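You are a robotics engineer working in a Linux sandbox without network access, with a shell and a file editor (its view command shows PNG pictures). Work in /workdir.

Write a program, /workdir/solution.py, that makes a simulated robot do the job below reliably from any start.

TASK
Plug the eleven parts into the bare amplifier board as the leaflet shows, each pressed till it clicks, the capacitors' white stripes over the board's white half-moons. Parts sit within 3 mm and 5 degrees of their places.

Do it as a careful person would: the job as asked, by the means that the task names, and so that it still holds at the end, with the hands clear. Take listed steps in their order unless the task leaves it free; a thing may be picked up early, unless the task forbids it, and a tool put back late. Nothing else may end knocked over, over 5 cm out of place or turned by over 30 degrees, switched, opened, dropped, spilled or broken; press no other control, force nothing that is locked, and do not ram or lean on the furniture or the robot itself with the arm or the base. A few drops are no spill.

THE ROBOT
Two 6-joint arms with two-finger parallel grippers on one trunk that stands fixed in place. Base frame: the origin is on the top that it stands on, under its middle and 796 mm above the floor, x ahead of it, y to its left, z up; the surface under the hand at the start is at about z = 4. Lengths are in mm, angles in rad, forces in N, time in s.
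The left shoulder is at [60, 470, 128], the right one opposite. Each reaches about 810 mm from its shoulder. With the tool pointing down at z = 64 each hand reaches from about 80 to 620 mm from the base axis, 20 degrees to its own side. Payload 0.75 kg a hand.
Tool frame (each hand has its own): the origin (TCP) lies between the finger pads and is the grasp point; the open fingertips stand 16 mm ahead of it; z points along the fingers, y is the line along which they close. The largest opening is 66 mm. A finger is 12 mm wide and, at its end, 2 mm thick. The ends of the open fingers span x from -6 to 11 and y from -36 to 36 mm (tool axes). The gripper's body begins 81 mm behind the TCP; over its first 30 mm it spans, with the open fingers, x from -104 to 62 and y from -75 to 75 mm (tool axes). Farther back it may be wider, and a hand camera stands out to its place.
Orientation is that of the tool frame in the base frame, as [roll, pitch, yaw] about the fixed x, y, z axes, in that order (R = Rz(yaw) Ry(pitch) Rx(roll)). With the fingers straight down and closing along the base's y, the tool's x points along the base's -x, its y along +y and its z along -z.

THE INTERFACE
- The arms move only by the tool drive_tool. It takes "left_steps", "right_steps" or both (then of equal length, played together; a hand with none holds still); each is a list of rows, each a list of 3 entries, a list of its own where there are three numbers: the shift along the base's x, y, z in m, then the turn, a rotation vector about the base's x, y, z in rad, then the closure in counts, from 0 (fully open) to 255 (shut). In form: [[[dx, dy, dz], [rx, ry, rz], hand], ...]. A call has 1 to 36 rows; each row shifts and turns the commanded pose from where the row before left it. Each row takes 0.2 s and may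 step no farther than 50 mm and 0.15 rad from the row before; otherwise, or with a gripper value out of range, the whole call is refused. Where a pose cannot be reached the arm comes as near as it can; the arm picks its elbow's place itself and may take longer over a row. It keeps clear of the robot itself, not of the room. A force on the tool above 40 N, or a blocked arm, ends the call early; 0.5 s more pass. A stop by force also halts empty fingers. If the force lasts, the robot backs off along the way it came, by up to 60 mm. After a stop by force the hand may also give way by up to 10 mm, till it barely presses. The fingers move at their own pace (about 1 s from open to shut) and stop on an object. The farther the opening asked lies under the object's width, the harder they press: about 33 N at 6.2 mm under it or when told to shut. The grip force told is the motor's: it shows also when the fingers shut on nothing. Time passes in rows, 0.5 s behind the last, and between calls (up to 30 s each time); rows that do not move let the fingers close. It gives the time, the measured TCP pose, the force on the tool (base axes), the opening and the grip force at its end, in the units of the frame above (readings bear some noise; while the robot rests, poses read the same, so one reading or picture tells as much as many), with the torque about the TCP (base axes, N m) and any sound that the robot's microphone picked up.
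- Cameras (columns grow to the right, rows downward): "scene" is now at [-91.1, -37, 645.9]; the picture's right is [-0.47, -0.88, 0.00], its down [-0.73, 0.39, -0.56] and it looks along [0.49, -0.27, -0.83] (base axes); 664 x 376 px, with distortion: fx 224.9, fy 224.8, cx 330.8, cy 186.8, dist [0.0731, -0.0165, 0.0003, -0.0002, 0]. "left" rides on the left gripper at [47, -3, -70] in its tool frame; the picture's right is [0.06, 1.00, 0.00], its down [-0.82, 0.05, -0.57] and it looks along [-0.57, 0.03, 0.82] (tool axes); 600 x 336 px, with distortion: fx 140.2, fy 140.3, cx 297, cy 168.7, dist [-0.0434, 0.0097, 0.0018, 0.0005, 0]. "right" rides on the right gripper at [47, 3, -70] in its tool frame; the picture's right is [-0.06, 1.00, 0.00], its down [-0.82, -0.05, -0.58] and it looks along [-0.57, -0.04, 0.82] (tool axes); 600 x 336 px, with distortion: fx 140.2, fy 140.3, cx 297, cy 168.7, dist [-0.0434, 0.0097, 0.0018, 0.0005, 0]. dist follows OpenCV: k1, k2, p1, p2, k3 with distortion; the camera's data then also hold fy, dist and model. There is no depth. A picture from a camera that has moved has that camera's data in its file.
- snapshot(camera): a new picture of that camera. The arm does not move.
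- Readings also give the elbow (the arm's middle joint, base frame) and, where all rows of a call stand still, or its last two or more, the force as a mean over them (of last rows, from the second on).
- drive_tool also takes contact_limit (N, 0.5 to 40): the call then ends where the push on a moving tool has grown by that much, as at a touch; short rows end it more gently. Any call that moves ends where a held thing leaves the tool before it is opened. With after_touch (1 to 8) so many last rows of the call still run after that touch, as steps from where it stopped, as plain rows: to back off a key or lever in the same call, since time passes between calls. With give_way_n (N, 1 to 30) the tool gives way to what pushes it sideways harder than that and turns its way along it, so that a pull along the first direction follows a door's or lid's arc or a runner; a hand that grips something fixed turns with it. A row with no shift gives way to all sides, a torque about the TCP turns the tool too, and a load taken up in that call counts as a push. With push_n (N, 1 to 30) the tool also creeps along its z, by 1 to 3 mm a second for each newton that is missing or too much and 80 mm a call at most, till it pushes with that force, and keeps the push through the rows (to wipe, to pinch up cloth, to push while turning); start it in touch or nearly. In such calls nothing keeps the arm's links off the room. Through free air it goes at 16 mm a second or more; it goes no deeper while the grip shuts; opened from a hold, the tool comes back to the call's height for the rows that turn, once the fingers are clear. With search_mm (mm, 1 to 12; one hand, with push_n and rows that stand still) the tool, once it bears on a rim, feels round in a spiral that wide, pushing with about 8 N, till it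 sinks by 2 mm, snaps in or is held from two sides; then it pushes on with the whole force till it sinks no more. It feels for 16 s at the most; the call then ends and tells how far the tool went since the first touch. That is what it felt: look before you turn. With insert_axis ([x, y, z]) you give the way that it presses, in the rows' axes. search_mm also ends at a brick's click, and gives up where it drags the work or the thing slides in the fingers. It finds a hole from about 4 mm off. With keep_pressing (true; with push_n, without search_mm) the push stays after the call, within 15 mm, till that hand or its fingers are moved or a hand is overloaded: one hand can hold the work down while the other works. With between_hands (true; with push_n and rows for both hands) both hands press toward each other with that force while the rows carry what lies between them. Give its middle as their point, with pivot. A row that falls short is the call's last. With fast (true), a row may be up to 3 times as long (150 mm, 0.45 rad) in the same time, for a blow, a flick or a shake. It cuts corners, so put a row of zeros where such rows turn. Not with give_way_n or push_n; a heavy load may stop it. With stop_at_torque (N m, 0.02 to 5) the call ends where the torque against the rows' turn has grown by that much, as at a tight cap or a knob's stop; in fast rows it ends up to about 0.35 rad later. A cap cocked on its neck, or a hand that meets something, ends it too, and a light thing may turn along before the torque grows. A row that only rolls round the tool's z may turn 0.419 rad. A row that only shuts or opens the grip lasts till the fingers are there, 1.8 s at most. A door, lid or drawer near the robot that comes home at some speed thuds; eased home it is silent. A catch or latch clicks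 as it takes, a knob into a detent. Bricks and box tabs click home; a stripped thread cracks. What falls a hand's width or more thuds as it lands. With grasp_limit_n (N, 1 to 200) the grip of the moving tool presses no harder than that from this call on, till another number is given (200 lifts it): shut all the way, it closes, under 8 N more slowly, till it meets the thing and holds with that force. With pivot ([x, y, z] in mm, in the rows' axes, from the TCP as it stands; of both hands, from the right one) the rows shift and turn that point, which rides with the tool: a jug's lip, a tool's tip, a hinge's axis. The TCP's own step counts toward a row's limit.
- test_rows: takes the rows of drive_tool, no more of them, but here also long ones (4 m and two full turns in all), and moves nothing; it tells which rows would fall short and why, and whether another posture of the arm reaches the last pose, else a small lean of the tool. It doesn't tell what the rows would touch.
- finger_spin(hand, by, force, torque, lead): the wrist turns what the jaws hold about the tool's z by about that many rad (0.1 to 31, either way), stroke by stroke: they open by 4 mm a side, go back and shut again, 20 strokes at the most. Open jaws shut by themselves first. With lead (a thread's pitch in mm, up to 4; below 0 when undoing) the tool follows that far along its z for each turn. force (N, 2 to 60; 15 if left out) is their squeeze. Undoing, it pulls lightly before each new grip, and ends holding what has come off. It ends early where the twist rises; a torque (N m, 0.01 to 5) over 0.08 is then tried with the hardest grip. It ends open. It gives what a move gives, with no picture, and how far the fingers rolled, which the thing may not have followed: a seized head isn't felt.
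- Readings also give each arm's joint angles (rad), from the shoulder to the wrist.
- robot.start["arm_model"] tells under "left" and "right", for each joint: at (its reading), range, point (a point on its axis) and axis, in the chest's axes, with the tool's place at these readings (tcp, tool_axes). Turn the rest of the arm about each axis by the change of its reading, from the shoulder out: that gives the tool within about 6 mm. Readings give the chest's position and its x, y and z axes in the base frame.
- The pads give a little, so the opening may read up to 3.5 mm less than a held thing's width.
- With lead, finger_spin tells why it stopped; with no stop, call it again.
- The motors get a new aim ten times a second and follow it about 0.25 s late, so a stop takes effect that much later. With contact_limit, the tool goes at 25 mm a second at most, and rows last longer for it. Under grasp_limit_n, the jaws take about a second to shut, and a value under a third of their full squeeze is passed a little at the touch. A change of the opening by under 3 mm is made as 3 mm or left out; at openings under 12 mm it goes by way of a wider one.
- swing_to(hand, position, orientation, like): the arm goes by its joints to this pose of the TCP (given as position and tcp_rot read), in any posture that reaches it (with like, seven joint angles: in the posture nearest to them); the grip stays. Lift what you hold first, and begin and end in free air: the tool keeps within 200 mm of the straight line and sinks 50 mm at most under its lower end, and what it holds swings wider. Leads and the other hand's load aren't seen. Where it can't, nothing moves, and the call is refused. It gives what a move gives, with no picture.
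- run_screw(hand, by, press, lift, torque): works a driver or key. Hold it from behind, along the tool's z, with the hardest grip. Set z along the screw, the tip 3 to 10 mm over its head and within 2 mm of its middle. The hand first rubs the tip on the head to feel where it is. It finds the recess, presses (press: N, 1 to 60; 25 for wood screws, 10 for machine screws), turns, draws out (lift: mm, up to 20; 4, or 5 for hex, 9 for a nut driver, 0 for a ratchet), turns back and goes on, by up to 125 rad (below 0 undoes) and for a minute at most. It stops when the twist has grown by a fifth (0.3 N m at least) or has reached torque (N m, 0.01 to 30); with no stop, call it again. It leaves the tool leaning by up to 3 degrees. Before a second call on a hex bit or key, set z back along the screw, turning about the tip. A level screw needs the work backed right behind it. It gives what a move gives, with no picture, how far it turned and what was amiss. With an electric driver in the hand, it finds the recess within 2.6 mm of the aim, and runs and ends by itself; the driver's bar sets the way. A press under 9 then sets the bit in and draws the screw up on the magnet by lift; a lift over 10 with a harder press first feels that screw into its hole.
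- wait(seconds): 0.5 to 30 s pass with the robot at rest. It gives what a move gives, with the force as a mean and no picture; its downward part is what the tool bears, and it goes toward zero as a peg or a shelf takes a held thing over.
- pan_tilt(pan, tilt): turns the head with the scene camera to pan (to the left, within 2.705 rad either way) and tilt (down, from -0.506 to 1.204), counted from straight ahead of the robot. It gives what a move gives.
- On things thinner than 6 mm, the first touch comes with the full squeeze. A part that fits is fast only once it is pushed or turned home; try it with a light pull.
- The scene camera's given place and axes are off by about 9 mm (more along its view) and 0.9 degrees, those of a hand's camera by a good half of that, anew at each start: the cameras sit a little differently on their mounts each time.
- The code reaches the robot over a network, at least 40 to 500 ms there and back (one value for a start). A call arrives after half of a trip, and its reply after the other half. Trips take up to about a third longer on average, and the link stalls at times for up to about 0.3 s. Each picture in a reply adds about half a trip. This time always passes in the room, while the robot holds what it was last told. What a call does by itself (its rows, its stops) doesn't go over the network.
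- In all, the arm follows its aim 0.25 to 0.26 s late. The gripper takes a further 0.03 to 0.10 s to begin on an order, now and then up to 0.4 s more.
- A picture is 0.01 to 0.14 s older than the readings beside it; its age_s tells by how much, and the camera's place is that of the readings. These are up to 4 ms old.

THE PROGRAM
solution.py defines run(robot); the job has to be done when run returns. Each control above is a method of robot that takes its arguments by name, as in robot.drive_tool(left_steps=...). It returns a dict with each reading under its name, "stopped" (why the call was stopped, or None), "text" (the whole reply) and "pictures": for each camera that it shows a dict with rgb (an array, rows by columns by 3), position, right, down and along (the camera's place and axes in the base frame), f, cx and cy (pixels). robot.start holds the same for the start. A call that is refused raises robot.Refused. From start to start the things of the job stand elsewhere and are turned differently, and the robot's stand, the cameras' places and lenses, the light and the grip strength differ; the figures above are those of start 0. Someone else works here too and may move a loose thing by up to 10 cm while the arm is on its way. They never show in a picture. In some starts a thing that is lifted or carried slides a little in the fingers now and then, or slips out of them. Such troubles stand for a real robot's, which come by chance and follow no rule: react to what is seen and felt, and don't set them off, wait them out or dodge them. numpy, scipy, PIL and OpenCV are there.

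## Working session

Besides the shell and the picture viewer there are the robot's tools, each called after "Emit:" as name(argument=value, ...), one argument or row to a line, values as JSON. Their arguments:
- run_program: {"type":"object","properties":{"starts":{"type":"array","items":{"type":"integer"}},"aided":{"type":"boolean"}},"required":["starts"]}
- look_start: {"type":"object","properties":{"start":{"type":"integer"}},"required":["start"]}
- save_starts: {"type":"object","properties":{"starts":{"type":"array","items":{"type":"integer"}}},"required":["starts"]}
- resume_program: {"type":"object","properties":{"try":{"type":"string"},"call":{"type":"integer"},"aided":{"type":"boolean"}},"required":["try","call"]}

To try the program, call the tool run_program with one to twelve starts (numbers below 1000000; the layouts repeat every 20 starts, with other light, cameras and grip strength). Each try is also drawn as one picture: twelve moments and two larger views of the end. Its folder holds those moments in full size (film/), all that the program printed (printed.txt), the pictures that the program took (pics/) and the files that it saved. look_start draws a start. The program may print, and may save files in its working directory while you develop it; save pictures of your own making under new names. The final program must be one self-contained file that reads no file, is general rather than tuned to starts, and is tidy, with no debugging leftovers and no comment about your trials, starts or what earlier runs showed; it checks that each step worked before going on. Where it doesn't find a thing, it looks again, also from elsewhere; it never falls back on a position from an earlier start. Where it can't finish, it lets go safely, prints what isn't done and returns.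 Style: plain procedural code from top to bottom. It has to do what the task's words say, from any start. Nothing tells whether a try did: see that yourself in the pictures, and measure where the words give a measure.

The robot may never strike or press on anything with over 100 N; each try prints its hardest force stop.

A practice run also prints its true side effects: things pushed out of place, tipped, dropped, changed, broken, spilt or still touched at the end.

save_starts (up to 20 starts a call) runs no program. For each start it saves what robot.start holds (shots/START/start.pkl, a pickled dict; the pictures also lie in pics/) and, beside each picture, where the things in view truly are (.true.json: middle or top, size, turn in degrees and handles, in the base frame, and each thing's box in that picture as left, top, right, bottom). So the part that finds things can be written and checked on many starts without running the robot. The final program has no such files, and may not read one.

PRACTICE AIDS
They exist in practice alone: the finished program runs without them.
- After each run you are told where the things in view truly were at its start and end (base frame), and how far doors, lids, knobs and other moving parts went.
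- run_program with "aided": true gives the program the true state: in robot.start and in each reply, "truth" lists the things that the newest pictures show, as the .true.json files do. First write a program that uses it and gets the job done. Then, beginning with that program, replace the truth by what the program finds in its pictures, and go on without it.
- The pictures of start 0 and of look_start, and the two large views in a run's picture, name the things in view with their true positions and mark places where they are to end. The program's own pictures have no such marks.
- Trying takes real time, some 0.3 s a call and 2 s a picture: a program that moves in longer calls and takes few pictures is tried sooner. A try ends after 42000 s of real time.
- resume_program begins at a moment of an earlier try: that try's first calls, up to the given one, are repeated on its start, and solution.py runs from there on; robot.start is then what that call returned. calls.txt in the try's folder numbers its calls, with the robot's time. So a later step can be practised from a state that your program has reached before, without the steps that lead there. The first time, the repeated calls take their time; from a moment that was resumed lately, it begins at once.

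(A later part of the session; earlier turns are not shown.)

```bash
cd /workdir; cat src/50_find.py
```

```text
# ---------------------------------------------------------------- finding the stands and the parts

# In the bench's frame, which is where the board lies at first.
TABLE_TOP = -25.6
MAT_TOP = -21.6
MAT_FRONT = -72.0
STAND_TOP = -9.2


def fixtures():
    return [{'shape': HOLDER, 'pose': WORLD['board']}] + WORLD['stands']


def resting_parts(but=None):
    return [part for part in WORLD['parts'] if part['pose'] is not None and part is not but]


def middle_of(part):
    return apply(part['pose'], part['shape']['middle'])


def lies_on(fixture, points):
    return np.all(abs(apply(inverse(fixture['pose']), points)[..., :2]) < fixture['shape']['hull'].max(0)[:2], -1)


def floor_under(points):
    """The height of the table, the mat, the stands or the board under points."""
    level = WORLD['bench'][2, 3] + np.where(apply(inverse(WORLD['bench']), points)[..., 0] > MAT_FRONT, MAT_TOP, TABLE_TOP)
    for fixture in fixtures():
        level = np.where(lies_on(fixture, points), fixture['pose'][2, 3], level)
    return level


def parts_mask(view):
    """The pixels that the known parts cover."""
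    mask = np.zeros(view['free'].shape, bool)
    for part in WORLD['parts']:
        placed = view['tool'] @ part['in hand'] if part is ARM[view['hand']]['held'] else part['pose']
        if placed is not None:
            mask |= cover(view, apply(placed, part['shape']['hull']))
    return grown(mask, 3)


def layers(views, points, images):
    """The images' values at a grid of points, for each view that looks down on them; NaN where it does not."""
    stack = []
    for view, image in zip(views, images):
        values, shown = sample(view, points, image)
        sight = points - view['camera'][:3, 3]
        distance = np.linalg.norm(sight, axis=-1)
        shown &= (-sight[..., 2] > 0.5 * distance) & (distance < 380) & (sight @ view['camera'][:3, 2] > 0)
        values[~shown] = np.nan
        stack.append(values)
    return np.array(stack)


def typical(stack, share=0.5):
    """The value that this share of the views stays under; zero where there is none."""
    ranks = np.round(np.maximum(np.isfinite(stack).sum(0) - 1, 0) * share).astype(int)
    return np.nan_to_num(np.take_along_axis(np.sort(stack, 0), ranks[None], 0)[0])


def mosaic(views, points):
    return typical(layers(views, points, [view['rgb'] / view['white'] for view in views]))


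def patches(views, point, radius, count, others):
    """Patches from the views that show a point best, from as different sides as may be."""
    offers = []
    for view in views:
        column, row = np.round(project(view, point)).astype(int)
        sight = view['camera'][:3, 3] - point
        distance = np.linalg.norm(sight)
        if 0 <= row < view['free'].shape[0] and 0 <= column < view['free'].shape[1] and view['free'][row, column] \
                and sight[2] > 0.4 * distance:
            offers.append([distance, sight / distance, view])
    pieces = []
    while offers and len(pieces) < count:
        _, direction, view = offers.pop(int(np.argmin([offer[0] for offer in offers])))
        piece = patch(view, point, radius, others)
        if piece is not None and piece['shown'].mean() > 0.5:
            pieces.append(piece)
            for offer in offers:
                offer[0] *= 1 + 0.5 * np.exp(-np.sum((offer[1] - direction) ** 2) / 0.15)
    return pieces


def find_stand(views, colour, guess, reach):
    """The pose of a stand near a guess, or None."""
    seen = mosaic(views, plane(guess, np.arange(-reach - 70, reach + 71, 2), np.arange(-reach - 90, reach + 91, 2)))
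    best = 0.3, None
    for angle in range(-20, 21, 2):
        x, y, _ = abs(plane(turn('z', -angle), np.arange(-70, 71, 2), np.arange(-90, 91, 2))).transpose(2, 0, 1)
        top = np.array(MATERIALS[colour][0]) * np.clip(abs(x - SLOTS[1]) / 4, 0.4, 0.9)[..., None]
        model = np.where(((x < STAND_SIZE[0]) & (y < STAND_SIZE[1]))[..., None], top, (0.68, 0.66, 0.62))
        weights = ((x < STAND_SIZE[0] + 6) & (y < STAND_SIZE[1] + 8)).astype(np.float32)
        scores = cv2.matchTemplate(seen, model.astype(np.float32), cv2.TM_CCOEFF_NORMED, mask=weights)
        _, score, _, (column, row) = cv2.minMaxLoc(np.nan_to_num(scores, posinf=0))
        if score > best[0]:
            best = score, guess @ shift(2 * row - reach, 2 * column - reach) @ turn('z', angle)
    if best[1] is None:
        return None
    pieces = patches(views, best[1][:3, 3], 100, 4, fixtures()[:1])
    return match(pieces, STANDS[colour], best[1], np.diag((4, 4, 0.1, 1e-4, 1e-4, 0.05)), (2, 1, 0.5, 0, 0))[0]


def unlikeness(colours, material):
    """The squared distance of colours from a material's, in units of what is usual."""
    base, dimmest, brightest = MATERIALS[material]
    base = np.float32(base)
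    lit = np.clip(colours @ base / (base @ base), dimmest, brightest)
    return ((colours - lit[..., None] * base) ** 2).sum(-1) / (0.05 + 0.1 * lit * base.max()) ** 2


def likeness(view, material):
    """How much each pixel looks like a material. The cooler's metal is known by the ripple of its fins."""
    colours = view['rgb'] / view['white']
    if material != 'metal':
        return np.exp(-unlikeness(colours, material))
    grey = colours.max(2)
    ripple = cv2.morphologyEx(grey, cv2.MORPH_CLOSE, np.ones((3, 3), np.uint8)) - grey
    return cv2.blur(np.minimum(ripple * 10, 1), (3, 3)) * (grey - colours.min(2) < 0.15)


def peaks(votes, least):
    """The local maxima of a map, best first."""
    found = np.argwhere((votes == cv2.dilate(votes, np.ones((9, 9), np.uint8))) & (votes > least))
    return sorted(map(tuple, found), key=lambda peak: -votes[peak])


def coloured_spots(views, form):
    """The spots on the bench that look most like a kind of part."""
    points = plane(WORLD['bench'], np.arange(-220, 92, 2.0), np.arange(-340, 341, 2.0))
    points[..., 2] = floor_under(points)
    spread, share = (3, 0.7) if form['key'] == 'blue' else (1, 0.5)  # a can that lies stripe up shows only a thin blue rim
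    images = [cv2.dilate(likeness(view, form['key']) * ~parts_mask(view), np.ones((spread, spread))) for view in views]
    votes = np.max([typical(layers(views, points + (0, 0, height), images), share) for height in (6, 13)], 0)
    votes = cv2.GaussianBlur(votes, (0, 0), form['size'].mean() / 5)
    xx, yy, xy = (cv2.Sobel(votes, -1, dx, dy) for dx, dy in ((2, 0), (0, 2), (1, 1)))
    roundness = (-(xx + yy) - np.hypot(xx - yy, 2 * xy)) * form['size'].mean() ** 2 / 100
    return [points[peak] for peak in peaks(roundness, 0.03)]


def blocked_spots(views):
    """The spots where something stands over a slot."""
    spots = []
    for stand, x in itertools.product(WORLD['stands'], SLOTS):
        points = plane(stand['pose'], x + np.array([-5, 0, 5]), np.arange(-68, 69, 2.0))
        levels = layers(views, points, [view['rgb'].max(2) for view in views])
        depths = typical(1 - levels[:, 1] / np.maximum(levels[:, [0, 2]].min(1), 1), 0.8)
        hidden = cv2.GaussianBlur(1 - depths[None] / max(np.percentile(depths, 80), 0.05), (0, 0), 3)
        spots += [points[1, peak[1]] for peak in peaks(hidden, 0.4)]
    return spots


def lying_attitudes(form, point):
    """The ways in which a part can lie at a point. On the board it may also lean on its neighbours."""
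    rolls = (0, 90) if len(form['turns']) > 1 else range(30, 360, 60)
    leans = (90, 60, 35) if lies_on(fixtures()[0], point) else [90]
    return [turn('y', lean) @ turn('z', roll) for lean in leans for roll in rolls] + [turn('y', 180)]


def laid(form, attitude_, point):
    """The pose of a part that rests in an attitude with its middle over a point."""
    placed = shift(*point) @ attitude_ @ shift(*-form['middle'])
    return shift(z=floor_under(np.array(point, float)) - apply(placed, form['body'])[:, 2].min()) @ placed


def upright(placed):
    return placed[2, 2] > 0.95


def spreads_at(form, placed, lying=(6, 6, 2, 0.1, 0.1, 0.3)):
    """The ways in which a resting part may stray from its expected pose."""
    if upright(placed):
        return np.diag((3, 5, 0.15, 0.003, 0.003, 0.002 if form['kind'] == 'choke' else 0.1))
    return np.r_[np.diag(lying), [(0, 0, 0, *placed[:3, 2] * 2 * lying[5] * (form['kind'] in STRIPED))]]


def sweep(pieces, form, placed, shifts):
    """The best of these shifts of a placed shape, by how its colours stand out in the patches, and that score."""
    names = ['none'] + [solid['material'] for solid in form['solids'] for _ in solid['faces']]
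    total, middle = 0, apply(placed, form['middle'])
    for piece in pieces:
        if 'gains' not in piece:
            size = len(piece['shown']) // 3 * 2 + 1
            plain = cv2.medianBlur(np.clip(piece['colours'] * 180, 0, 255).astype(np.uint8), size) / np.float32(180)
            oddness = np.log1p(((piece['colours'] - plain) ** 2).sum(2) / 0.12**2)
            usable = piece['shown'] & (piece['others'][::2, ::2] < 1 / np.linalg.norm(middle - piece['camera'][:3, 3]))
            piece['gains'] = {name: (np.minimum(oddness, 2) - np.log1p(unlikeness(piece['colours'], name)) * 1.3) * usable
                              for name in set(names[1:])}
        labels = cast(piece, form, placed)[1][::2, ::2]
        scores = sum(cv2.filter2D(gains, -1, (np.array(names) == name)[labels].astype(np.float32),
                                  borderType=cv2.BORDER_CONSTANT) for name, gains in piece['gains'].items())
        local = apply(inverse(piece['camera']), np.r_[[middle], middle + shifts])
        flat = local[:, 1::-1] / local[:, 2:] / piece['pitch']
        total += map_coordinates(scores, (flat[1:] - flat[0]).T + len(scores) // 2, order=1) / max((labels > 0).sum(), 1)
    return shift(*shifts[np.argmax(total)]) @ placed, total.max() / len(pieces)


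def guesses(views, form, point, others, reach=18):
    """The rough poses that a part near a point may have, each with its score, best first."""
    point = np.r_[point[:2], floor_under(point)]
    pieces = patches(views, point + (0, 0, 9), np.linalg.norm(form['size']) / 2 + reach, 3, others)
    if not pieces:
        return []
    steps = np.arange(-reach, reach + 1, 1.5)
    spots = point + corners(steps, steps, [0])
    spots[:, 2] = floor_under(spots)
    found = [sweep(pieces, form, laid(form, turn('z', yaw) @ attitude_, point), spots - point)
             for attitude_ in lying_attitudes(form, point) for yaw in range(0, 360, 20)]
    for stand, x, angle in itertools.product(WORLD['stands'], SLOTS, (0,) if len(form['turns']) > 1 else (0, 180)):
        local = apply(inverse(stand['pose']), point)
        if abs(local[0] - x) < reach and abs(local[1]) < STAND_SIZE[1] + 10:
            placed, score = sweep(pieces, form, stand['pose'] @ shift(x, local[1]) @ turn('z', angle),
                                  corners(np.arange(-7.5, 8, 1.5), steps, [0]) @ stand['pose'][:3, :3].T)
            found.append((placed, score + 0.1))
    return sorted(found, key=lambda entry: -entry[1])


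def recognise(views, form, rough, others):
    """Fits a part from rough poses. Gives each fit with its verdict, best first."""
    middle = apply(rough[0], form['middle'])
    pieces = patches(views, middle, np.linalg.norm(form['size']) / 2 + 8, 5, others)
    tries = [(guess, guess, None) for guess in rough]
    for count, blurs in ((20, (1, 0.5)), (7, (0.5, 0, 0, 0))):
        tries = [(guess, *match(pieces, form, guess, spreads_at(form, guess), blurs, placed))
                 for guess, placed, _ in tries[:count]]
        tries.sort(key=lambda entry: -entry[2][0] * (1.05 if upright(entry[0]) else 1))
    return [entry[1:] for entry in tries]


def merit(form, placed, verdict):
    """How convincing a fit is; a true one comes to about one or more."""
    middle, (gain, misfit) = apply(placed, form['middle']), verdict[:2] / max(verdict[2], 100)
    if lies_on(fixtures()[0], middle):  # the dark board gives less contrast
        return (gain - 3 * max(0, misfit - 0.45)) / 1.5
    x, y, _ = apply(inverse(WORLD['bench']), middle)
    unusual = (x < -230 or x > 82 or abs(y) > 280) * (1.5 if form['key'] in ('black', 'metal') else 0.4)
    return (gain - max(0, misfit - 0.6) - unusual) / (1.0 if form['kind'] == 'cooler' else 2.3)


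def difference(form, first, second):
    """How far apart two poses of a part are, in mm and in rad, allowing for its symmetry."""
    distance = np.linalg.norm(apply(first, form['middle']) - apply(second, form['middle']))
    return distance, min(np.linalg.norm(twist(inverse(first) @ second @ turn('z', angle))[3:]) for angle in form['turns'])


def adopt(part, fits):
    """Takes the best fit as a part's pose, and notes whether the other ways round fit clearly worse."""
    form, (placed, verdict) = part['shape'], fits[0]
    rivals = [other[0] for rival, other in fits if difference(form, placed, rival)[1] > 0.6
              and upright(rival) >= upright(placed)]
    part.update(pose=rested(form, placed), merit=merit(form, placed, verdict), sure=max(rivals, default=0) < 0.97 * verdict[0])


def search(views):
    """Finds, in these pictures, the parts whose place is not known."""
    for part in WORLD['parts']:
        if part['pose'] is not None:
            continue
        form, others = part['shape'], fixtures() + resting_parts()
        spots = coloured_spots(views, form)[:14 if form['key'] == 'black' else 4]
        spots = (blocked_spots(views) if form['key'] in ('black', 'metal') else []) + spots
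        taken = [middle_of(other) for other in resting_parts()]
        best = 0.75, None
        for spot in spots:
            if any(np.hypot(*(spot - place)[:2]) < 11 for place in taken):
                continue
            rough = guesses(views, form, spot, others)
            if not rough or rough[0][1] < 0.1:
                continue
            fits = recognise(views, form, [placed for placed, _ in rough], others)
            middle = apply(fits[0][0], form['middle'])
            if all(np.hypot(*(middle - place)[:2]) > 11 for place in taken) and merit(form, *fits[0]) > best[0]:
                best = merit(form, *fits[0]), fits
                if best[0] > 1.12:
                    break
        if best[1] is not None:
            adopt(part, best[1])


# ---------------------------------------------------------------- what else is on the bench

LEAFLET_FOOT = 82.0
LEAFLET_LEAN = 20.0
TRUNK_FRONT = 45.0


def find_leaflet(views):
    """The frame of the leaflet's foot: that of the leaning plane on which the pictures agree best."""
    greys = [view['rgb'].mean(2).astype(np.float32) for view in views]
    best = 0.3, WORLD['bench'] @ shift(LEAFLET_FOOT - 10, 0, MAT_TOP)
    for offset, yaw in itertools.product(range(-24, 25, 2), range(-4, 5, 2)):
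        foot = WORLD['bench'] @ shift(LEAFLET_FOOT + offset, 70, MAT_TOP) @ turn('z', yaw)
        stack = layers(views, plane(foot @ turn('y', LEAFLET_LEAN - 90), np.arange(8, 130, 3), np.arange(-190, 190, 3)), greys)
        details = np.array([layer - cv2.GaussianBlur(layer, (7, 7), 2.5) for layer in stack])
        known = np.isfinite(details)
        details = np.where(known, details, 0)
        agreement = (details.sum(0) ** 2 - (details**2).sum(0)).sum() / ((known.sum(0) - 1) * (details**2).sum(0) + 1e-9).sum()
        if agreement > best[0]:
            best = agreement, foot
    return best[1]


def map_points():
    return plane(shift(*MAP_ORIGIN), np.arange(MAP_SHAPE[0]) * CELL, np.arange(MAP_SHAPE[1]) * CELL)


def bench_map(views):
    """The heights of the bench and of the clutter on it. Without pictures, all of it counts as crowded."""
    points = map_points()
    heights = points[..., 2] = floor_under(points)
    x, y, _ = np.moveaxis(apply(inverse(WORLD['bench']), points), -1, 0)
    clutter = np.full(MAP_SHAPE, 55.0)
    if views:
        views = [dict(view, free=view['free'] & ~parts_mask(view)) for view in views]
        seen = mosaic(views, points + (0, 0, 3))
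        odd = (np.ptp(seen, axis=2) > 0.17) | (seen.max(2) < 0.4)
        odd &= ~grown(heights > WORLD['bench'][2, 3] + MAT_TOP + 1, 6)
        for part in resting_parts():
            odd &= np.hypot(*np.moveaxis(points - middle_of(part), -1, 0)[:2]) > np.linalg.norm(part['shape']['size']) / 2
        thin, wide = (grown(~grown(~odd, pixels), pixels + spare) for pixels, spare in ((1, 1), (7, 6)))
        _, labels, boxes, _ = cv2.connectedComponentsWithStats(thin.astype(np.uint8))
        thin &= (boxes[:, 2:4].max(1) * CELL > 27)[labels]
        clutter = np.where(wide | (x > 90) | (abs(y) > 345), 55, np.where(thin, np.where(abs(y) > 290, 45, 16), 0))
    slope = apply(inverse(WORLD['leaflet']), points)[..., 0] / np.tan(np.radians(LEAFLET_LEAN))
    leaflet, trunk = np.minimum(slope + 4, 300) * (abs(y - 70) < 240), 170 * (points[..., 0] < TRUNK_FRONT)
    return np.max([np.minimum(heights, WORLD['bench'][2, 3] + MAT_TOP), clutter, leaflet, trunk], 0).astype(np.float32)


def height_map(but=None):
    """The heights of the bench, the stands, the board and the parts at rest."""
    heights = WORLD['heights'].copy()
    for thing in fixtures() + resting_parts(but):
        raise_map(heights, apply(thing['pose'], thing['shape']['hull']))
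    return heights


# ---------------------------------------------------------------- looking round

# Where each hand looks, in the bench's frame, and its yaw and pitch.
SURVEY = {'right': ((-100, -60, 30, -10), (-110, -220, -30, 0), (-20, -150, 0, -25), (10, -240, -80, 0), (0, -170, 70, -20)),
          'left': ((-120, 120, -60, -15), (-130, 230, 10, 10), (-80, 170, 60, -10), (-20, 250, 0, -20),
                   (-10, 130, -20, -25), (30, 130, -80, -20), (40, 210, -90, 0), (-70, 200, -130, 0))}


def call_up(hand):
    """Makes room for a hand by parking the other one."""
    other = HANDS[1 - HANDS.index(hand)]
    if tool_pose(other)[1, 3] * SIDE[other] < 330 or tool_pose(other)[2, 3] < 200:
        park(other)


def survey(hand, twisted=0.0):
    """Takes pictures all over a hand's half of the bench, with the hand turned by so many degrees more."""
    call_up(hand)
    views = []
    for x, y, yaw, pitch in SURVEY[hand]:
        goal = standpoint(hand, apply(WORLD['bench'], (x, y, STAND_TOP)), attitude(yaw + twisted, pitch), 150, 22)
        if goal is not None and travel(hand, goal):
            views.append(look(hand))
    return views


def nearer_hand(point):
    return 'left' if point[1] > max(WORLD['bench'][1, 3] + 100, -70) else 'right'


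def look_from(hand, point, direction):
    """Takes a close picture of a point from about this direction, or gives None."""
    options = list(itertools.product(range(-180, 180, 30), (-35, -15, 5, 30), (12, 30), (110, 125, 145, 175, 220)))
    goals = np.array([aimed(hand, point, distance, attitude(yaw, pitch), drop) for yaw, pitch, drop, distance in options])
    joints = joints_for(hand, goals)
    distances = np.array(options)[:, 3]
    sights = ((goals @ ARM[hand]['eye'])[:, :3, 3] - point) / distances[:, None]
    costs = np.linalg.norm(sights - direction / np.linalg.norm(direction), axis=1) + distances / 150 \
        + 0.05 * abs(joints - ARM[hand]['joints']).max(1)
    good = reachable(joints, 0.08) & (headroom(widened(height_map(), 10), goals, hand_points(hand)) > 16)
    call_up(hand)
    for index in [index for index in np.argsort(costs) if good[index]][:4]:
        if travel(hand, goals[index]):
            return look(hand)
    return None


def examine(part):
    """Looks at a part from close by till it is plain how it rests. Gives the pictures."""
    form, expected, point, views = part['shape'], part['pose'], middle_of(part), []
    hand = nearer_hand(point)
    telling = expected[:3, 0 if abs(expected[2, 2]) > 0.7 else 2] * (1, 1, 0)
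    aside = np.cross(telling, (0, 0, 1))
    for direction in (telling, -telling, aside, -aside):
        view = look_from(hand, point, direction + (0, 0, 1.3))
        views += [view] if view else []
        if len(views) < 2:
            continue
        others = fixtures() + resting_parts(part)
        rough = [placed for placed, _ in guesses(views, form, point, others, 12)]
        rough.insert(1, expected)
        adopt(part, recognise(views, form, rough, others))
        if part['sure'] and part['merit'] > 1:
            break
    return views


def inspect(part):
    """Examines a part, also where it has got to nearby. Where it is not found, its pose becomes None."""
    part['inspected'] = True
    for _ in range(2):
        views = examine(part)
        if len(views) < 2 or part['merit'] >= 0.75:
            return
        part['pose'] = None
        search(views)
        if part['pose'] is None:
            break
    part['pose'], WORLD['stale'] = None, True


def rested(form, placed):
    """A part's pose with its height put right: on the floor if it stands, else at least not in it."""
    depth = floor_under(apply(placed, form['middle'])) - apply(placed, form['body'])[:, 2].min()
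    return shift(z=depth if upright(placed) else np.clip(depth, 0, 2)) @ placed


def refit(part, views, slack=0.05):
    """Corrects a resting part's pose from pictures; gives False where they show that it is not there."""
    form, placed = part['shape'], rested(part['shape'], part['pose'])
    pieces = patches(views, middle_of(part), np.linalg.norm(form['size']) / 2 + 13, 3, fixtures() + resting_parts(part))
    if sum(compare(piece, form, placed)[0][2] for piece in pieces) <= sum((cast(piece, form, placed)[1] > 0).sum() for piece in pieces) / 12:
        return True
    spreads = spreads_at(form, placed, (3, 3, 0.3, 0.02, 0.02, 0.08))
    starts = [shift(*step) @ placed for step in corners((-8, -4, 0, 4, 8), (-8, -4, 0, 4, 8), [0]) if step.any()]
    fitted, verdict = best_match(pieces, form, placed, spreads, starts, slack)
    if merit(form, fitted, verdict) < 0.55 and verdict[0] < 1.6 * verdict[1] + 0.1 * verdict[2]:
        return False
    part['pose'] = rested(form, fitted)
    return True


def move_fixture(old, new, parts):
    for part in parts:
        part['pose'] = new @ inverse(old) @ part['pose']
    return new


def track_board(view, reach):
    """Corrects the pose of the board, and of the parts in it, from a picture; tells whether it was seen."""
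    found = board_in_view(view, reach)
    if found is None:
        return False
    whiten = np.linalg.cholesky(np.linalg.inv(found[1] + np.diag([0.05] * 3 + [0.0005] * 3) ** 2)).T
    level = shift(z=WORLD['bench'][2, 3] - WORLD['board'][2, 3]) @ WORLD['board']

    def board(unknowns):
        return level @ pose(unknowns[:3] * (reach / 3, reach / 3, 0.6), unknowns[3:] * (0.002, 0.002, reach / 400))

    def residuals(unknowns):
        return np.r_[whiten @ twist(inverse(board(unknowns) @ found[0]) @ view['camera']), unknowns]

    values = fit(residuals, np.zeros(6), 6) * (1, 1, 1, 0, 0, 1)
    inside = [part for part in resting_parts() if part['site'] is not None]
    WORLD['board'] = move_fixture(WORLD['board'], board(values), inside)
    return True


def locate_board(hand):
    """Looks for the board from well above. Gives the picture in which it was found, or None."""
    call_up(hand)
    for angles in CALIBRATION_ATTITUDES[hand][:4]:
        goal = standpoint(hand, WORLD['board'][:3, 3], attitude(*angles), 190, 28, 45)
        if goal is not None and travel(hand, goal):
            view = look(hand)
            if track_board(view, 110):
                return view
    return None


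def track_stand(stand, view, point):
    """Corrects a stand's pose across its slots from their dark lines; tells whether the picture agrees with it."""
    xs, ys = np.arange(-60, 60.1, 0.25), np.arange(-69, 70, 3.0)
    points = plane(stand['pose'], xs, ys)
    colours, shown = sample(dict(view, free=view['free'] & ~parts_mask(view)), points)
    grey = colours.mean(2)
    dark = np.minimum(2.5 * (1 - grey / (cv2.morphologyEx(grey, cv2.MORPH_CLOSE, np.ones((33, 1))) + 1)), 1)
    profile = np.r_[[-0.5] * 16, [1] * 17, [-0.5] * 16][:, None] / 17
    weights = cv2.erode(shown.astype(np.float32), np.ones((33, 1))) / (1 + np.sum((points - point) ** 2, -1) / 30**2)
    lines = cv2.filter2D(dark, -1, profile) * weights
    pivot = apply(inverse(stand['pose']), point)[1]
    moves = corners(np.arange(-20, 20.1, 0.25), np.arange(-0.1, 0.101, 0.005), [0])
    rows = [(slot + moves[:, :1] - moves[:, 1:2] * (ys - pivot) - xs[0]) * 4 for slot in SLOTS]
    scores, counts = (sum(map_coordinates(layer, [row, 0 * row + np.arange(len(ys))], order=1).sum(1) for row in rows)
                      for layer in (lines, weights))
    best = np.argmax(scores / (counts + 2) - 3 * moves[:, 1] ** 2)
    if scores[best] > 0.3 * counts[best] and counts[best] > 3:
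        across, yaw, _ = moves[best]
        riders = [part for part in resting_parts() if abs(across) > 3 and lies_on(stand, middle_of(part))]
        stand['pose'] = move_fixture(stand['pose'], stand['pose'] @ pose((across, pivot, 0), (0, 0, yaw)) @ shift(y=-pivot), riders)
        return True
    return np.median(counts) < 4


def take_stock(views):
    """Finds the leaflet, the stands and the loose parts in pictures of the whole bench."""
    WORLD['leaflet'] = find_leaflet(views)
    WORLD['stands'] = []
    for colour, y in (('pink', 200), ('white', -200)):
        placed = find_stand(views, colour, WORLD['bench'] @ shift(0, y, STAND_TOP), 120)
        if placed is not None:
            WORLD['stands'].append({'shape': STANDS[colour], 'pose': placed})
    for part in resting_parts():
        if part['site'] is None and not refit(part, views, 0.6):
            part['pose'] = None
    search(views)
    WORLD['heights'] = bench_map(views)


def look_round():
    """Goes over the whole bench again, from other sides each time."""
    WORLD['heights'] = bench_map([])
    WORLD['rounds'] += 1
    views = []
    for hand in ('right', 'left'):
        views += filter(None, [locate_board(hand)])
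        views += survey(hand, (0, 25, -25)[WORLD['rounds'] % 3])
    if views:
        take_stock(views)
    WORLD['stale'] = False
```

```bash
cd /workdir; cat src/40_shapes.py; cat st.py; cat q6.py; cat mk_cases.py
```

```text
# ---------------------------------------------------------------- the shapes of the parts

# Colour against white paper, and the least and most light that a face of it may catch.
MATERIALS = {'green': ((0.29, 0.67, 0.33), 0.38, 1.4), 'orange': ((0.99, 0.52, 0.22), 0.4, 1.35),
             'red': ((0.76, 0.25, 0.25), 0.38, 1.45), 'blue': ((0.22, 0.34, 0.68), 0.38, 1.35),
             'yellow': ((0.97, 0.79, 0.18), 0.35, 1.35), 'copper': ((0.6, 0.28, 0.07), 0.5, 1.5),
             'black': ((0.22, 0.21, 0.2), 0.3, 1.5), 'white': ((1.0, 0.98, 0.94), 0.48, 1.35),
             'metal': ((0.85, 0.85, 0.78), 0.42, 1.6), 'pink': ((1.0, 0.7, 0.75), 0.35, 1.35),
             'gap': ((0.22, 0.21, 0.2), 0.3, 4.0)}
PIN_LENGTH = 6.0


def prism(material, outline, bottom, top):
    """An upright convex solid: its corners, and its faces as rows of outward normal and distance."""
    outline = np.array(outline, float)
    edges = np.roll(outline, -1, 0) - outline
    normals = edges[:, ::-1] * [1, -1] / np.linalg.norm(edges, axis=1)[:, None]
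    sides = np.c_[normals, np.zeros(len(outline)), (normals * outline).sum(1)]
    return {'material': material, 'faces': np.r_[sides, [[0, 0, 1, top], [0, 0, -1, -bottom]]],
            'corners': np.array([(x, y, z) for x, y in outline for z in (bottom, top)])}


def block(material, depth, width, bottom, top, x=0.0, y=0.0):
    return prism(material, np.array([(1, 1), (-1, 1), (-1, -1), (1, -1)]) * (depth / 2, width / 2) + (x, y), bottom, top)


def arc(radius, degrees):
    return radius * np.c_[np.cos(np.radians(degrees)), np.sin(np.radians(degrees))]


def rod(material, diameter, bottom, top, y=0.0, sides=16):
    return prism(material, arc(diameter / 2 * (1 + 3.3 / sides**2), np.arange(sides) * 360 / sides) + (0, y), bottom, top)


def can(material, diameter, height):
    stripe = np.r_[[(0, 0)], arc(diameter / 2 + 0.5, np.linspace(-143.5, -36.5, 8))]
    return [rod(material, diameter, 0, height), prism('white', stripe, 3.4, height + 0.1),
            rod('metal', diameter * 0.67, height - 1, height + 0.2, sides=12)]


def shape(kind, size, key, solids):
    """A part's frame lies in the middle of its underside, with the pins along y, as on the board."""
    spacing = next(site[3] for site in SITES if site[0] == kind)
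    pins = [rod('metal', 1.8, -PIN_LENGTH, 0, y, 5) for y in (-spacing / 2, spacing / 2)]
    points = np.concatenate([solid['corners'] for solid in solids])
    body = points[ConvexHull(points).vertices]
    tips = np.array([(0, y, -PIN_LENGTH) for y in (-spacing / 2, spacing / 2)])
    return {'kind': kind, 'size': np.array(size, float), 'key': key, 'solids': solids + pins, 'body': body, 'tips': tips,
            'hull': np.r_[body, tips], 'middle': np.array([0, 0, size[2] / 2]), 'round': size[0] == size[1],
            'turns': (0,) if kind in STRIPED else (0, 180)}


SHAPES = {part['kind']: part for part in (
    shape('terminal', (12, 24, 16), 'green',
          [block('green', 12, 24, 0, 16)] + [block('black', 12.2, 5.8, 3.2, 7.5, 0, y) for y in (-6, 6)]
          + [rod('metal', 7.2, 15, 17, y, 8) for y in (-6, 6)]),
    shape('relay', (15.5, 19, 18), 'orange', [block('orange', 15.5, 19, 0, 18.1), block('white', 8.5, 12.5, 17, 18.3)]),
    shape('film capacitor', (12, 23, 19), 'red', [block('red', 12, 23, 0, 19)]),
    shape('choke', (16, 16, 19), 'copper',
          [rod('black', 15.6, 0, 2.6), rod('copper', 15, 2.6, 15.6), rod('black', 15.6, 15.6, 19)]),
    shape('blue capacitor', (13, 13, 22), 'blue', can('blue', 13.1, 21.7)),
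    shape('tall capacitor', (18, 18, 31), 'black', can('black', 17.7, 31)),
    shape('cooler', (22, 17, 28), 'metal', [block('gap', 20.4, 7, 0, 27, 0, y) for y in (-4.5, 4.5)]
          + [block('white', 20.4, 3.4, 0, 28)] + [block('white', 1.6, 17, 0, 28, x) for x in np.linspace(-10.2, 10.2, 6)]),
    shape('transformer', (24, 30, 24), 'yellow',
          [block('black', 24.3, 27.5, 0, 4), block('black', 12.6, 29.6, 1, 23.4), block('yellow', 8.7, 30, 7.6, 23.6),
           block('yellow', 24, 20, 3, 21.4)]))}

# A stand's frame lies in the middle of its top. Its two slots run along y.
SLOTS = (-30, 30)
STAND_SIZE = (58, 75)
STANDS = {colour: {'middle': np.zeros(3), 'hull': corners((-58, 58), (-75, 75), (-12, 0)),
                   'solids': [block(colour, depth, 150, -12, 0, x) for depth, x in ((26, -45), (56, 0), (26, 45))]
                   + [block('black', 4, 150, -12, -0.1, x) for x in SLOTS]} for colour in ('pink', 'white')}
HOLDER = {'hull': corners((-61, 61), (-96, 96), (-21, 0)), 'solids': [block('black', 122, 192, -21, 0)]}


# ---------------------------------------------------------------- matching shapes to pictures

def patch(view, point, radius, others=(), shade=1.0):
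    """A small, undistorted and white-balanced picture round a point, with the nearness of the other things in it."""
    sight = apply(inverse(view['camera']), point)
    distance = np.linalg.norm(sight)
    if sight[2] < 0.35 * distance or distance < radius + 15:
        return None
    axis = np.cross((0, 0, 1), sight / distance)
    camera = view['camera'] @ pose(turn=axis / np.sinc(np.arccos(sight[2] / distance) / np.pi)) @ turn('z', 20)
    pitch = max(sight[2] / distance / view['f'], radius / distance / 60)
    half = int(radius / np.sqrt(distance**2 - radius**2) / pitch) + 6
    steps = np.arange(-half, half + 1) * pitch
    colours, shown = sample(view, plane(camera @ shift(z=1), steps, steps).swapaxes(0, 1))
    piece = {'camera': camera, 'pitch': pitch, 'colours': colours / view['white'], 'shown': shown, 'shade': shade,
             'steps': ((np.arange(4 * half + 2) - 2 * half - 0.5) * pitch / 2).astype(np.float32)}
    piece['others'] = np.zeros((4 * half + 2,) * 2, np.float32)
    for other in others:
        np.maximum(piece['others'], cast(piece, other['shape'], other['pose'])[0], out=piece['others'])
    return piece


def cast(piece, form, placed):
    """Draws a shape at twice a patch's resolution: the inverse depth, and the number of the face seen (0 for none)."""
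    steps, local = piece['steps'], inverse(piece['camera']) @ placed
    nearness, labels = np.zeros((len(steps),) * 2, np.float32), np.zeros((len(steps),) * 2, np.intp)
    first = 1
    for solid in form['solids']:
        numbers = first + np.arange(len(solid['faces']))
        first += len(numbers)
        points = apply(local, solid['corners'])
        flat = points[:, :2] / np.maximum(points[:, 2:], 1e-3)
        (left, top), (right, bottom) = np.searchsorted(steps, [flat.min(0), flat.max(0)])
        if left == right or top == bottom:
            continue
        normals = solid['faces'][:, :3] @ local[:3, :3].T
        distances = solid['faces'][:, 3] + normals @ local[:3, 3]
        a, b, c = (normals / distances[:, None]).astype(np.float32).T[:, :, None, None]
        planes = a * steps[left:right] + (b * steps[top:bottom, None] + c)
        front = planes[distances < 0]
        if len(front):
            near, window = front.min(0), np.s_[top:bottom, left:right]
            hit = (near > planes[distances > 0].max(0)) & (near > nearness[window])
            nearness[window][hit] = near[hit]
            labels[window][hit] = numbers[distances < 0][front[:, hit].argmin(0)]
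    return nearness, labels


def palette(form):
    """The colour, the limits of light and the leeway in colour for each face number of a shape. Metal mirrors what is near."""
    if 'palette' not in form:
        names = ['black'] + [solid['material'] for solid in form['solids'] for _ in solid['faces']]
        rows = [(*MATERIALS[name], 0.17 if name == 'metal' else 0.05) for name in names]
        form['palette'] = [np.array(column, np.float32) for column in zip(*rows)]
    return form['palette']


def compare(piece, form, placed, blur=0.0):
    """How well a placed shape explains a patch: its gain over the bare background, the misfit and the pixels covered.

    Also gives the normal equations for a small move of the shape (about its middle) and a shift of the picture.
    """
    def soften(image, width=np.hypot(0.8, blur)):
        return cv2.GaussianBlur(image, (0, 0), width)

    def shrink(image):
        return soften(cv2.resize(image, piece['shown'].shape, interpolation=cv2.INTER_AREA))

    nearness, labels = cast(piece, form, placed)
    solid = (labels > 0).astype(np.float32)
    covered = shrink(solid)
    hidden = (piece['others'] * 0.99 > nearness) & (labels > 0)
    usable = piece['shown'] & (shrink(hidden.astype(np.float32)) < 0.1) & (covered > 0.01)
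    if usable.sum() < 20:
        return np.zeros(3), np.zeros((9, 9))
    seen = soften(piece['colours'], blur) if blur else piece['colours']
    outside = ((covered < 0.03) & piece['shown']).astype(np.float32)
    spread = sum(soften(np.dstack([seen * outside[..., None], outside]), width) * weight
                 for width, weight in ((1.2, 1), (3.5, 0.01)))
    behind = (spread[..., :3] + 1e-6 * seen[outside > 0].sum(0) / (outside.sum() + 1)) / (spread[..., 3:] + 1e-6)
    base, dimmest, brightest, leeway = palette(form)
    counted = np.where(usable.repeat(2, 0).repeat(2, 1), labels, 0).ravel()
    counts = np.bincount(counted, minlength=len(base))[:, None]
    colours, misfit = np.zeros(base.shape, np.float32), seen
    for _ in range(3):
        fine = misfit.repeat(2, 0).repeat(2, 1).reshape(-1, 3)
        colours += np.stack([np.bincount(counted, channel, len(base)) for channel in fine.T], 1) / np.maximum(counts, 1)
        lit = base * np.clip((colours * base).sum(1) / (base * base).sum(1), dimmest * piece['shade'], brightest)[:, None]
        allowed = leeway + 0.08 * lit.max(1)
        colours = lit + (colours - lit) / np.maximum(1, np.linalg.norm(colours - lit, axis=1) / allowed)[:, None]
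        colours[0] = 0
        front = shrink(colours[labels])
        misfit = seen - front - (1 - covered[..., None]) * behind
    errors = (misfit[usable] ** 2).sum(1) / 0.1**2
    gain = np.log1p(((seen - behind)[usable] ** 2).sum(1) / 0.1**2) - np.log1p(errors)
    verdict = np.array([gain.sum(), np.log1p(errors) @ covered[usable], covered[usable].sum()])
    down, across = ((np.gradient(front, axis=axis) - np.gradient(covered, axis=axis)[..., None] * behind)[usable]
                    for axis in (0, 1))
    rows, columns = (np.argwhere(usable).T - len(usable) // 2) * piece['pitch']
    depths = covered[usable] / shrink(nearness)[usable]
    rays = np.c_[columns, rows, np.ones(len(rows))]
    slopes = np.stack([across, down, -across * columns[:, None] - down * rows[:, None]], -1) @ piece['camera'][:3, :3].T
    slopes /= -(depths * piece['pitch'])[:, None, None]
    levers = apply(piece['camera'], rays * depths[:, None]) - apply(placed, form['middle'])
    terms = np.concatenate([slopes, np.cross(levers[:, None], slopes), -across[..., None], -down[..., None],
                            misfit[usable][..., None]], -1) / np.sqrt(1 + errors)[:, None, None] / (0.2 * (1 + blur))
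    return verdict, terms.reshape(-1, 9).T @ terms.reshape(-1, 9)


def match(pieces, form, prior, spreads, blurs, start=None, slack=0.6):
    """Fits a shape's pose to patches, near a prior. The rows of spreads are the ways in which it may stray (mm and rad).

    Each picture may be off by some pixels of slack. Gives the pose, and the sums of what compare() tells.
    """
    placed, verdict = prior if start is None else start, np.zeros(3)
    cameras = [piece['camera'] for piece in pieces]
    pieces, offsets = [dict(piece) for piece in pieces], np.zeros((len(pieces), 2))
    weights = np.eye(6 + offsets.size) / slack**2
    weights[:6, :6] = np.linalg.inv(spreads.T @ spreads)
    for blur in blurs:
        middle = apply(placed, form['middle'])
        strayed = np.r_[middle - apply(prior, form['middle']), twist(placed @ inverse(prior))[3:], offsets.ravel()]
        normal, pull, verdict = weights.copy(), -weights @ strayed, np.zeros(3)
        for k, piece in enumerate(pieces):
            numbers, equations = compare(piece, form, placed, blur)
            unknowns = np.r_[0:6, 6 + 2 * k, 7 + 2 * k]
            normal[np.ix_(unknowns, unknowns)] += equations[:8, :8]
            pull[unknowns] += equations[:8, 8]
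            verdict += numbers
        step = np.linalg.solve(normal, pull) * 1.2
        placed = shift(*middle) @ nudge(step) @ shift(*-middle) @ placed
        offsets += step[6:].reshape(-1, 2)
        for piece, camera, (across, down) in zip(pieces, cameras, offsets):
            piece['camera'] = camera @ pose(turn=np.array([down, -across, 0]) * piece['pitch'])
    return placed, verdict


def best_match(pieces, form, prior, spreads, starts, slack):
    """Matches a shape from the prior and from the likeliest of other starts, whose fit has to be plainly better."""
    starts = sorted(starts, key=lambda start: sum(compare(piece, form, start, 0.7)[0] @ (-1, 1, 0) for piece in pieces))
    fits = [match(pieces, form, prior, spreads, (1, 0.5, 0.5, 0, 0), start, slack) for start in [prior] + starts[:2]]
    scores = np.array([(verdict[0] - 2 * verdict[1]) / max(verdict[2], 100) for _, verdict in fits])
    return fits[np.argmax(scores + np.eye(len(fits))[0] * 0.12)]
import pickle, numpy as np, cv2, plain as S
from dv import save, sheet
np.set_printoptions(precision=2,suppress=True,linewidth=200)
def states(run):
    out=[]
    with open(f'runs/{run}/states.pkl','rb') as f:
        while True:
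            try: out.append(pickle.load(f))
            except EOFError: return out
def pics(run):
    """call number -> (hand, picture, joints, opening)"""
    from dv import toolT
    out={}; i=0; last=None
    with open(f'runs/{run}/log.pkl','rb') as f:
        while True:
            try: n,k,o=pickle.load(f)
            except EOFError: return out
            i+=1
            if 'left_position' in o: last=o
            if n=='snapshot' and k['camera']!='scene':
                h=k['camera']; p=o['pictures'][h]; out[i]=dict({a:p[a] for a in ('rgb','f','fy','cx','cy','dist')},hand=h,joints=S.backward(h,toolT(last,h)),opening=last[h+'_opening'],n=i)
def enter(st,heights=None):
    tag,n,A,W,H=pickle.loads(pickle.dumps(st))
    for h in S.HANDS:
        rays=S.ARM[h].get('rays'); S.ARM[h]=A[h]
        if rays is not None: S.ARM[h]['rays']=rays
    S.WORLD.clear(); S.WORLD.update(W)
    for p in W['parts']: p['shape']=S.SHAPES[p['shape']['kind']]; p.setdefault('visited',[])
    if H is not None or heights is not None: S.WORLD['heights']=(H if H is not None else heights).astype(np.float32)
def view(P,n): return S.place_view(dict(P[n]))
def newrun():
    for h in S.HANDS: S.ARM[h].pop('rays',None)
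def model(piece,form,placed):
    near,lab=S.cast(piece,form,placed); im=cv2.resize(np.clip(piece['colours']*220,0,255).astype(np.uint8),None,fx=4,fy=4,interpolation=cv2.INTER_CUBIC)
    lab=cv2.resize(lab.astype(np.uint8),im.shape[:2],interpolation=cv2.INTER_NEAREST); names=np.array([0]+[k+1 for k,s in enumerate(form['solids']) for _ in s['faces']])
    g=lab if len(form['solids'][0]['faces'])<8 else names[lab]
    e=(g!=np.roll(g,1,0))|(g!=np.roll(g,1,1)); o=im.copy(); o[e]=(255,0,255); return im,o
from st import *
import time
R=pickle.load(open('refits.pkl','rb')); out=[]; last=None; t=time.time(); n=0; D=[]
_m=S.best_match
def m(*a,**k):
    global F; F=(a[0],)+_m(*a,**k); return F[1:]
S.best_match=m
for k,(s,st,p,i,ok,tr) in enumerate(R):
    if ok and k%3: continue
    if s!=last: newrun()
    last=s; enter(st); part=S.WORLD['parts'][i]; v=S.place_view(dict(p)); T0=part['pose'].copy(); F=None; r=S.refit(part,[v]); n+=1
    if F is None: print('hidden',s,st[1],ok); continue
    ps,T,ver=F; d=np.linalg.norm(T[:3,3]-T0[:3,3])
    if not r or d>3.5 or (not ok and d>2):
        im,o=model(ps[0],part['shape'],T); o=cv2.resize(o,(170,170)); cv2.putText(o,'%s:%d %d%d g%.1f m%.1f'%(s,st[1],ok,r,*(ver[:2]/ver[2])),(1,12),0,.42,(255,0,0),1); out.append(o)
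cv2.imwrite('k4.png',sheet(out[:24],8)[...,::-1]); print(len(out),n,(time.time()-t)/n)
from st import *
import glob,re,sys
R,Gp=[],[]
for d in sorted(glob.glob('runs/%s_*'%sys.argv[1])):
    run=d[5:]; ST=states(run); P=pics(run); L={}
    for l in open(d+'/trace.txt'):
        m=re.match(r'\s*(\d+)\s+[\d.]+\s+- (refit|measure_grip) (.*)',l)
        if m: L.setdefault((m[2],int(m[1])),[]).append(m[3])
    for st in ST:
        k=(st[0],st[1])
        if k in L and len(L[k])==1 and st[1] in P:
            l=L[k][0]; t=re.search(r'TR d\[(.*?)\] yaw (\S+)',l); tr=np.array(t[1].split()+[t[2]],float) if t else None
            if st[0]=='refit' and '[view]' in l:
                pos=np.array(re.search(r'@T\[(.*?)\]',l)[1].split(),float)
                i=int(np.argmin([np.linalg.norm(p['pose'][:3,3]-pos) if p['pose'] is not None else 1e9 for p in st[3]['parts']]))
                R.append((run[-3:],st,P[st[1]],i,'= True' in l,tr))
            if st[0]=='measure_grip':
                dd=np.array(re.search(r'None \[(.*?)\]',l)[1].split(),float); Gp.append((run[-3:],st,P[st[1]],dd,tr))
pickle.dump(R,open('refits.pkl','wb')); pickle.dump(Gp,open('grips.pkl','wb')); print(len(R),len(Gp))
```

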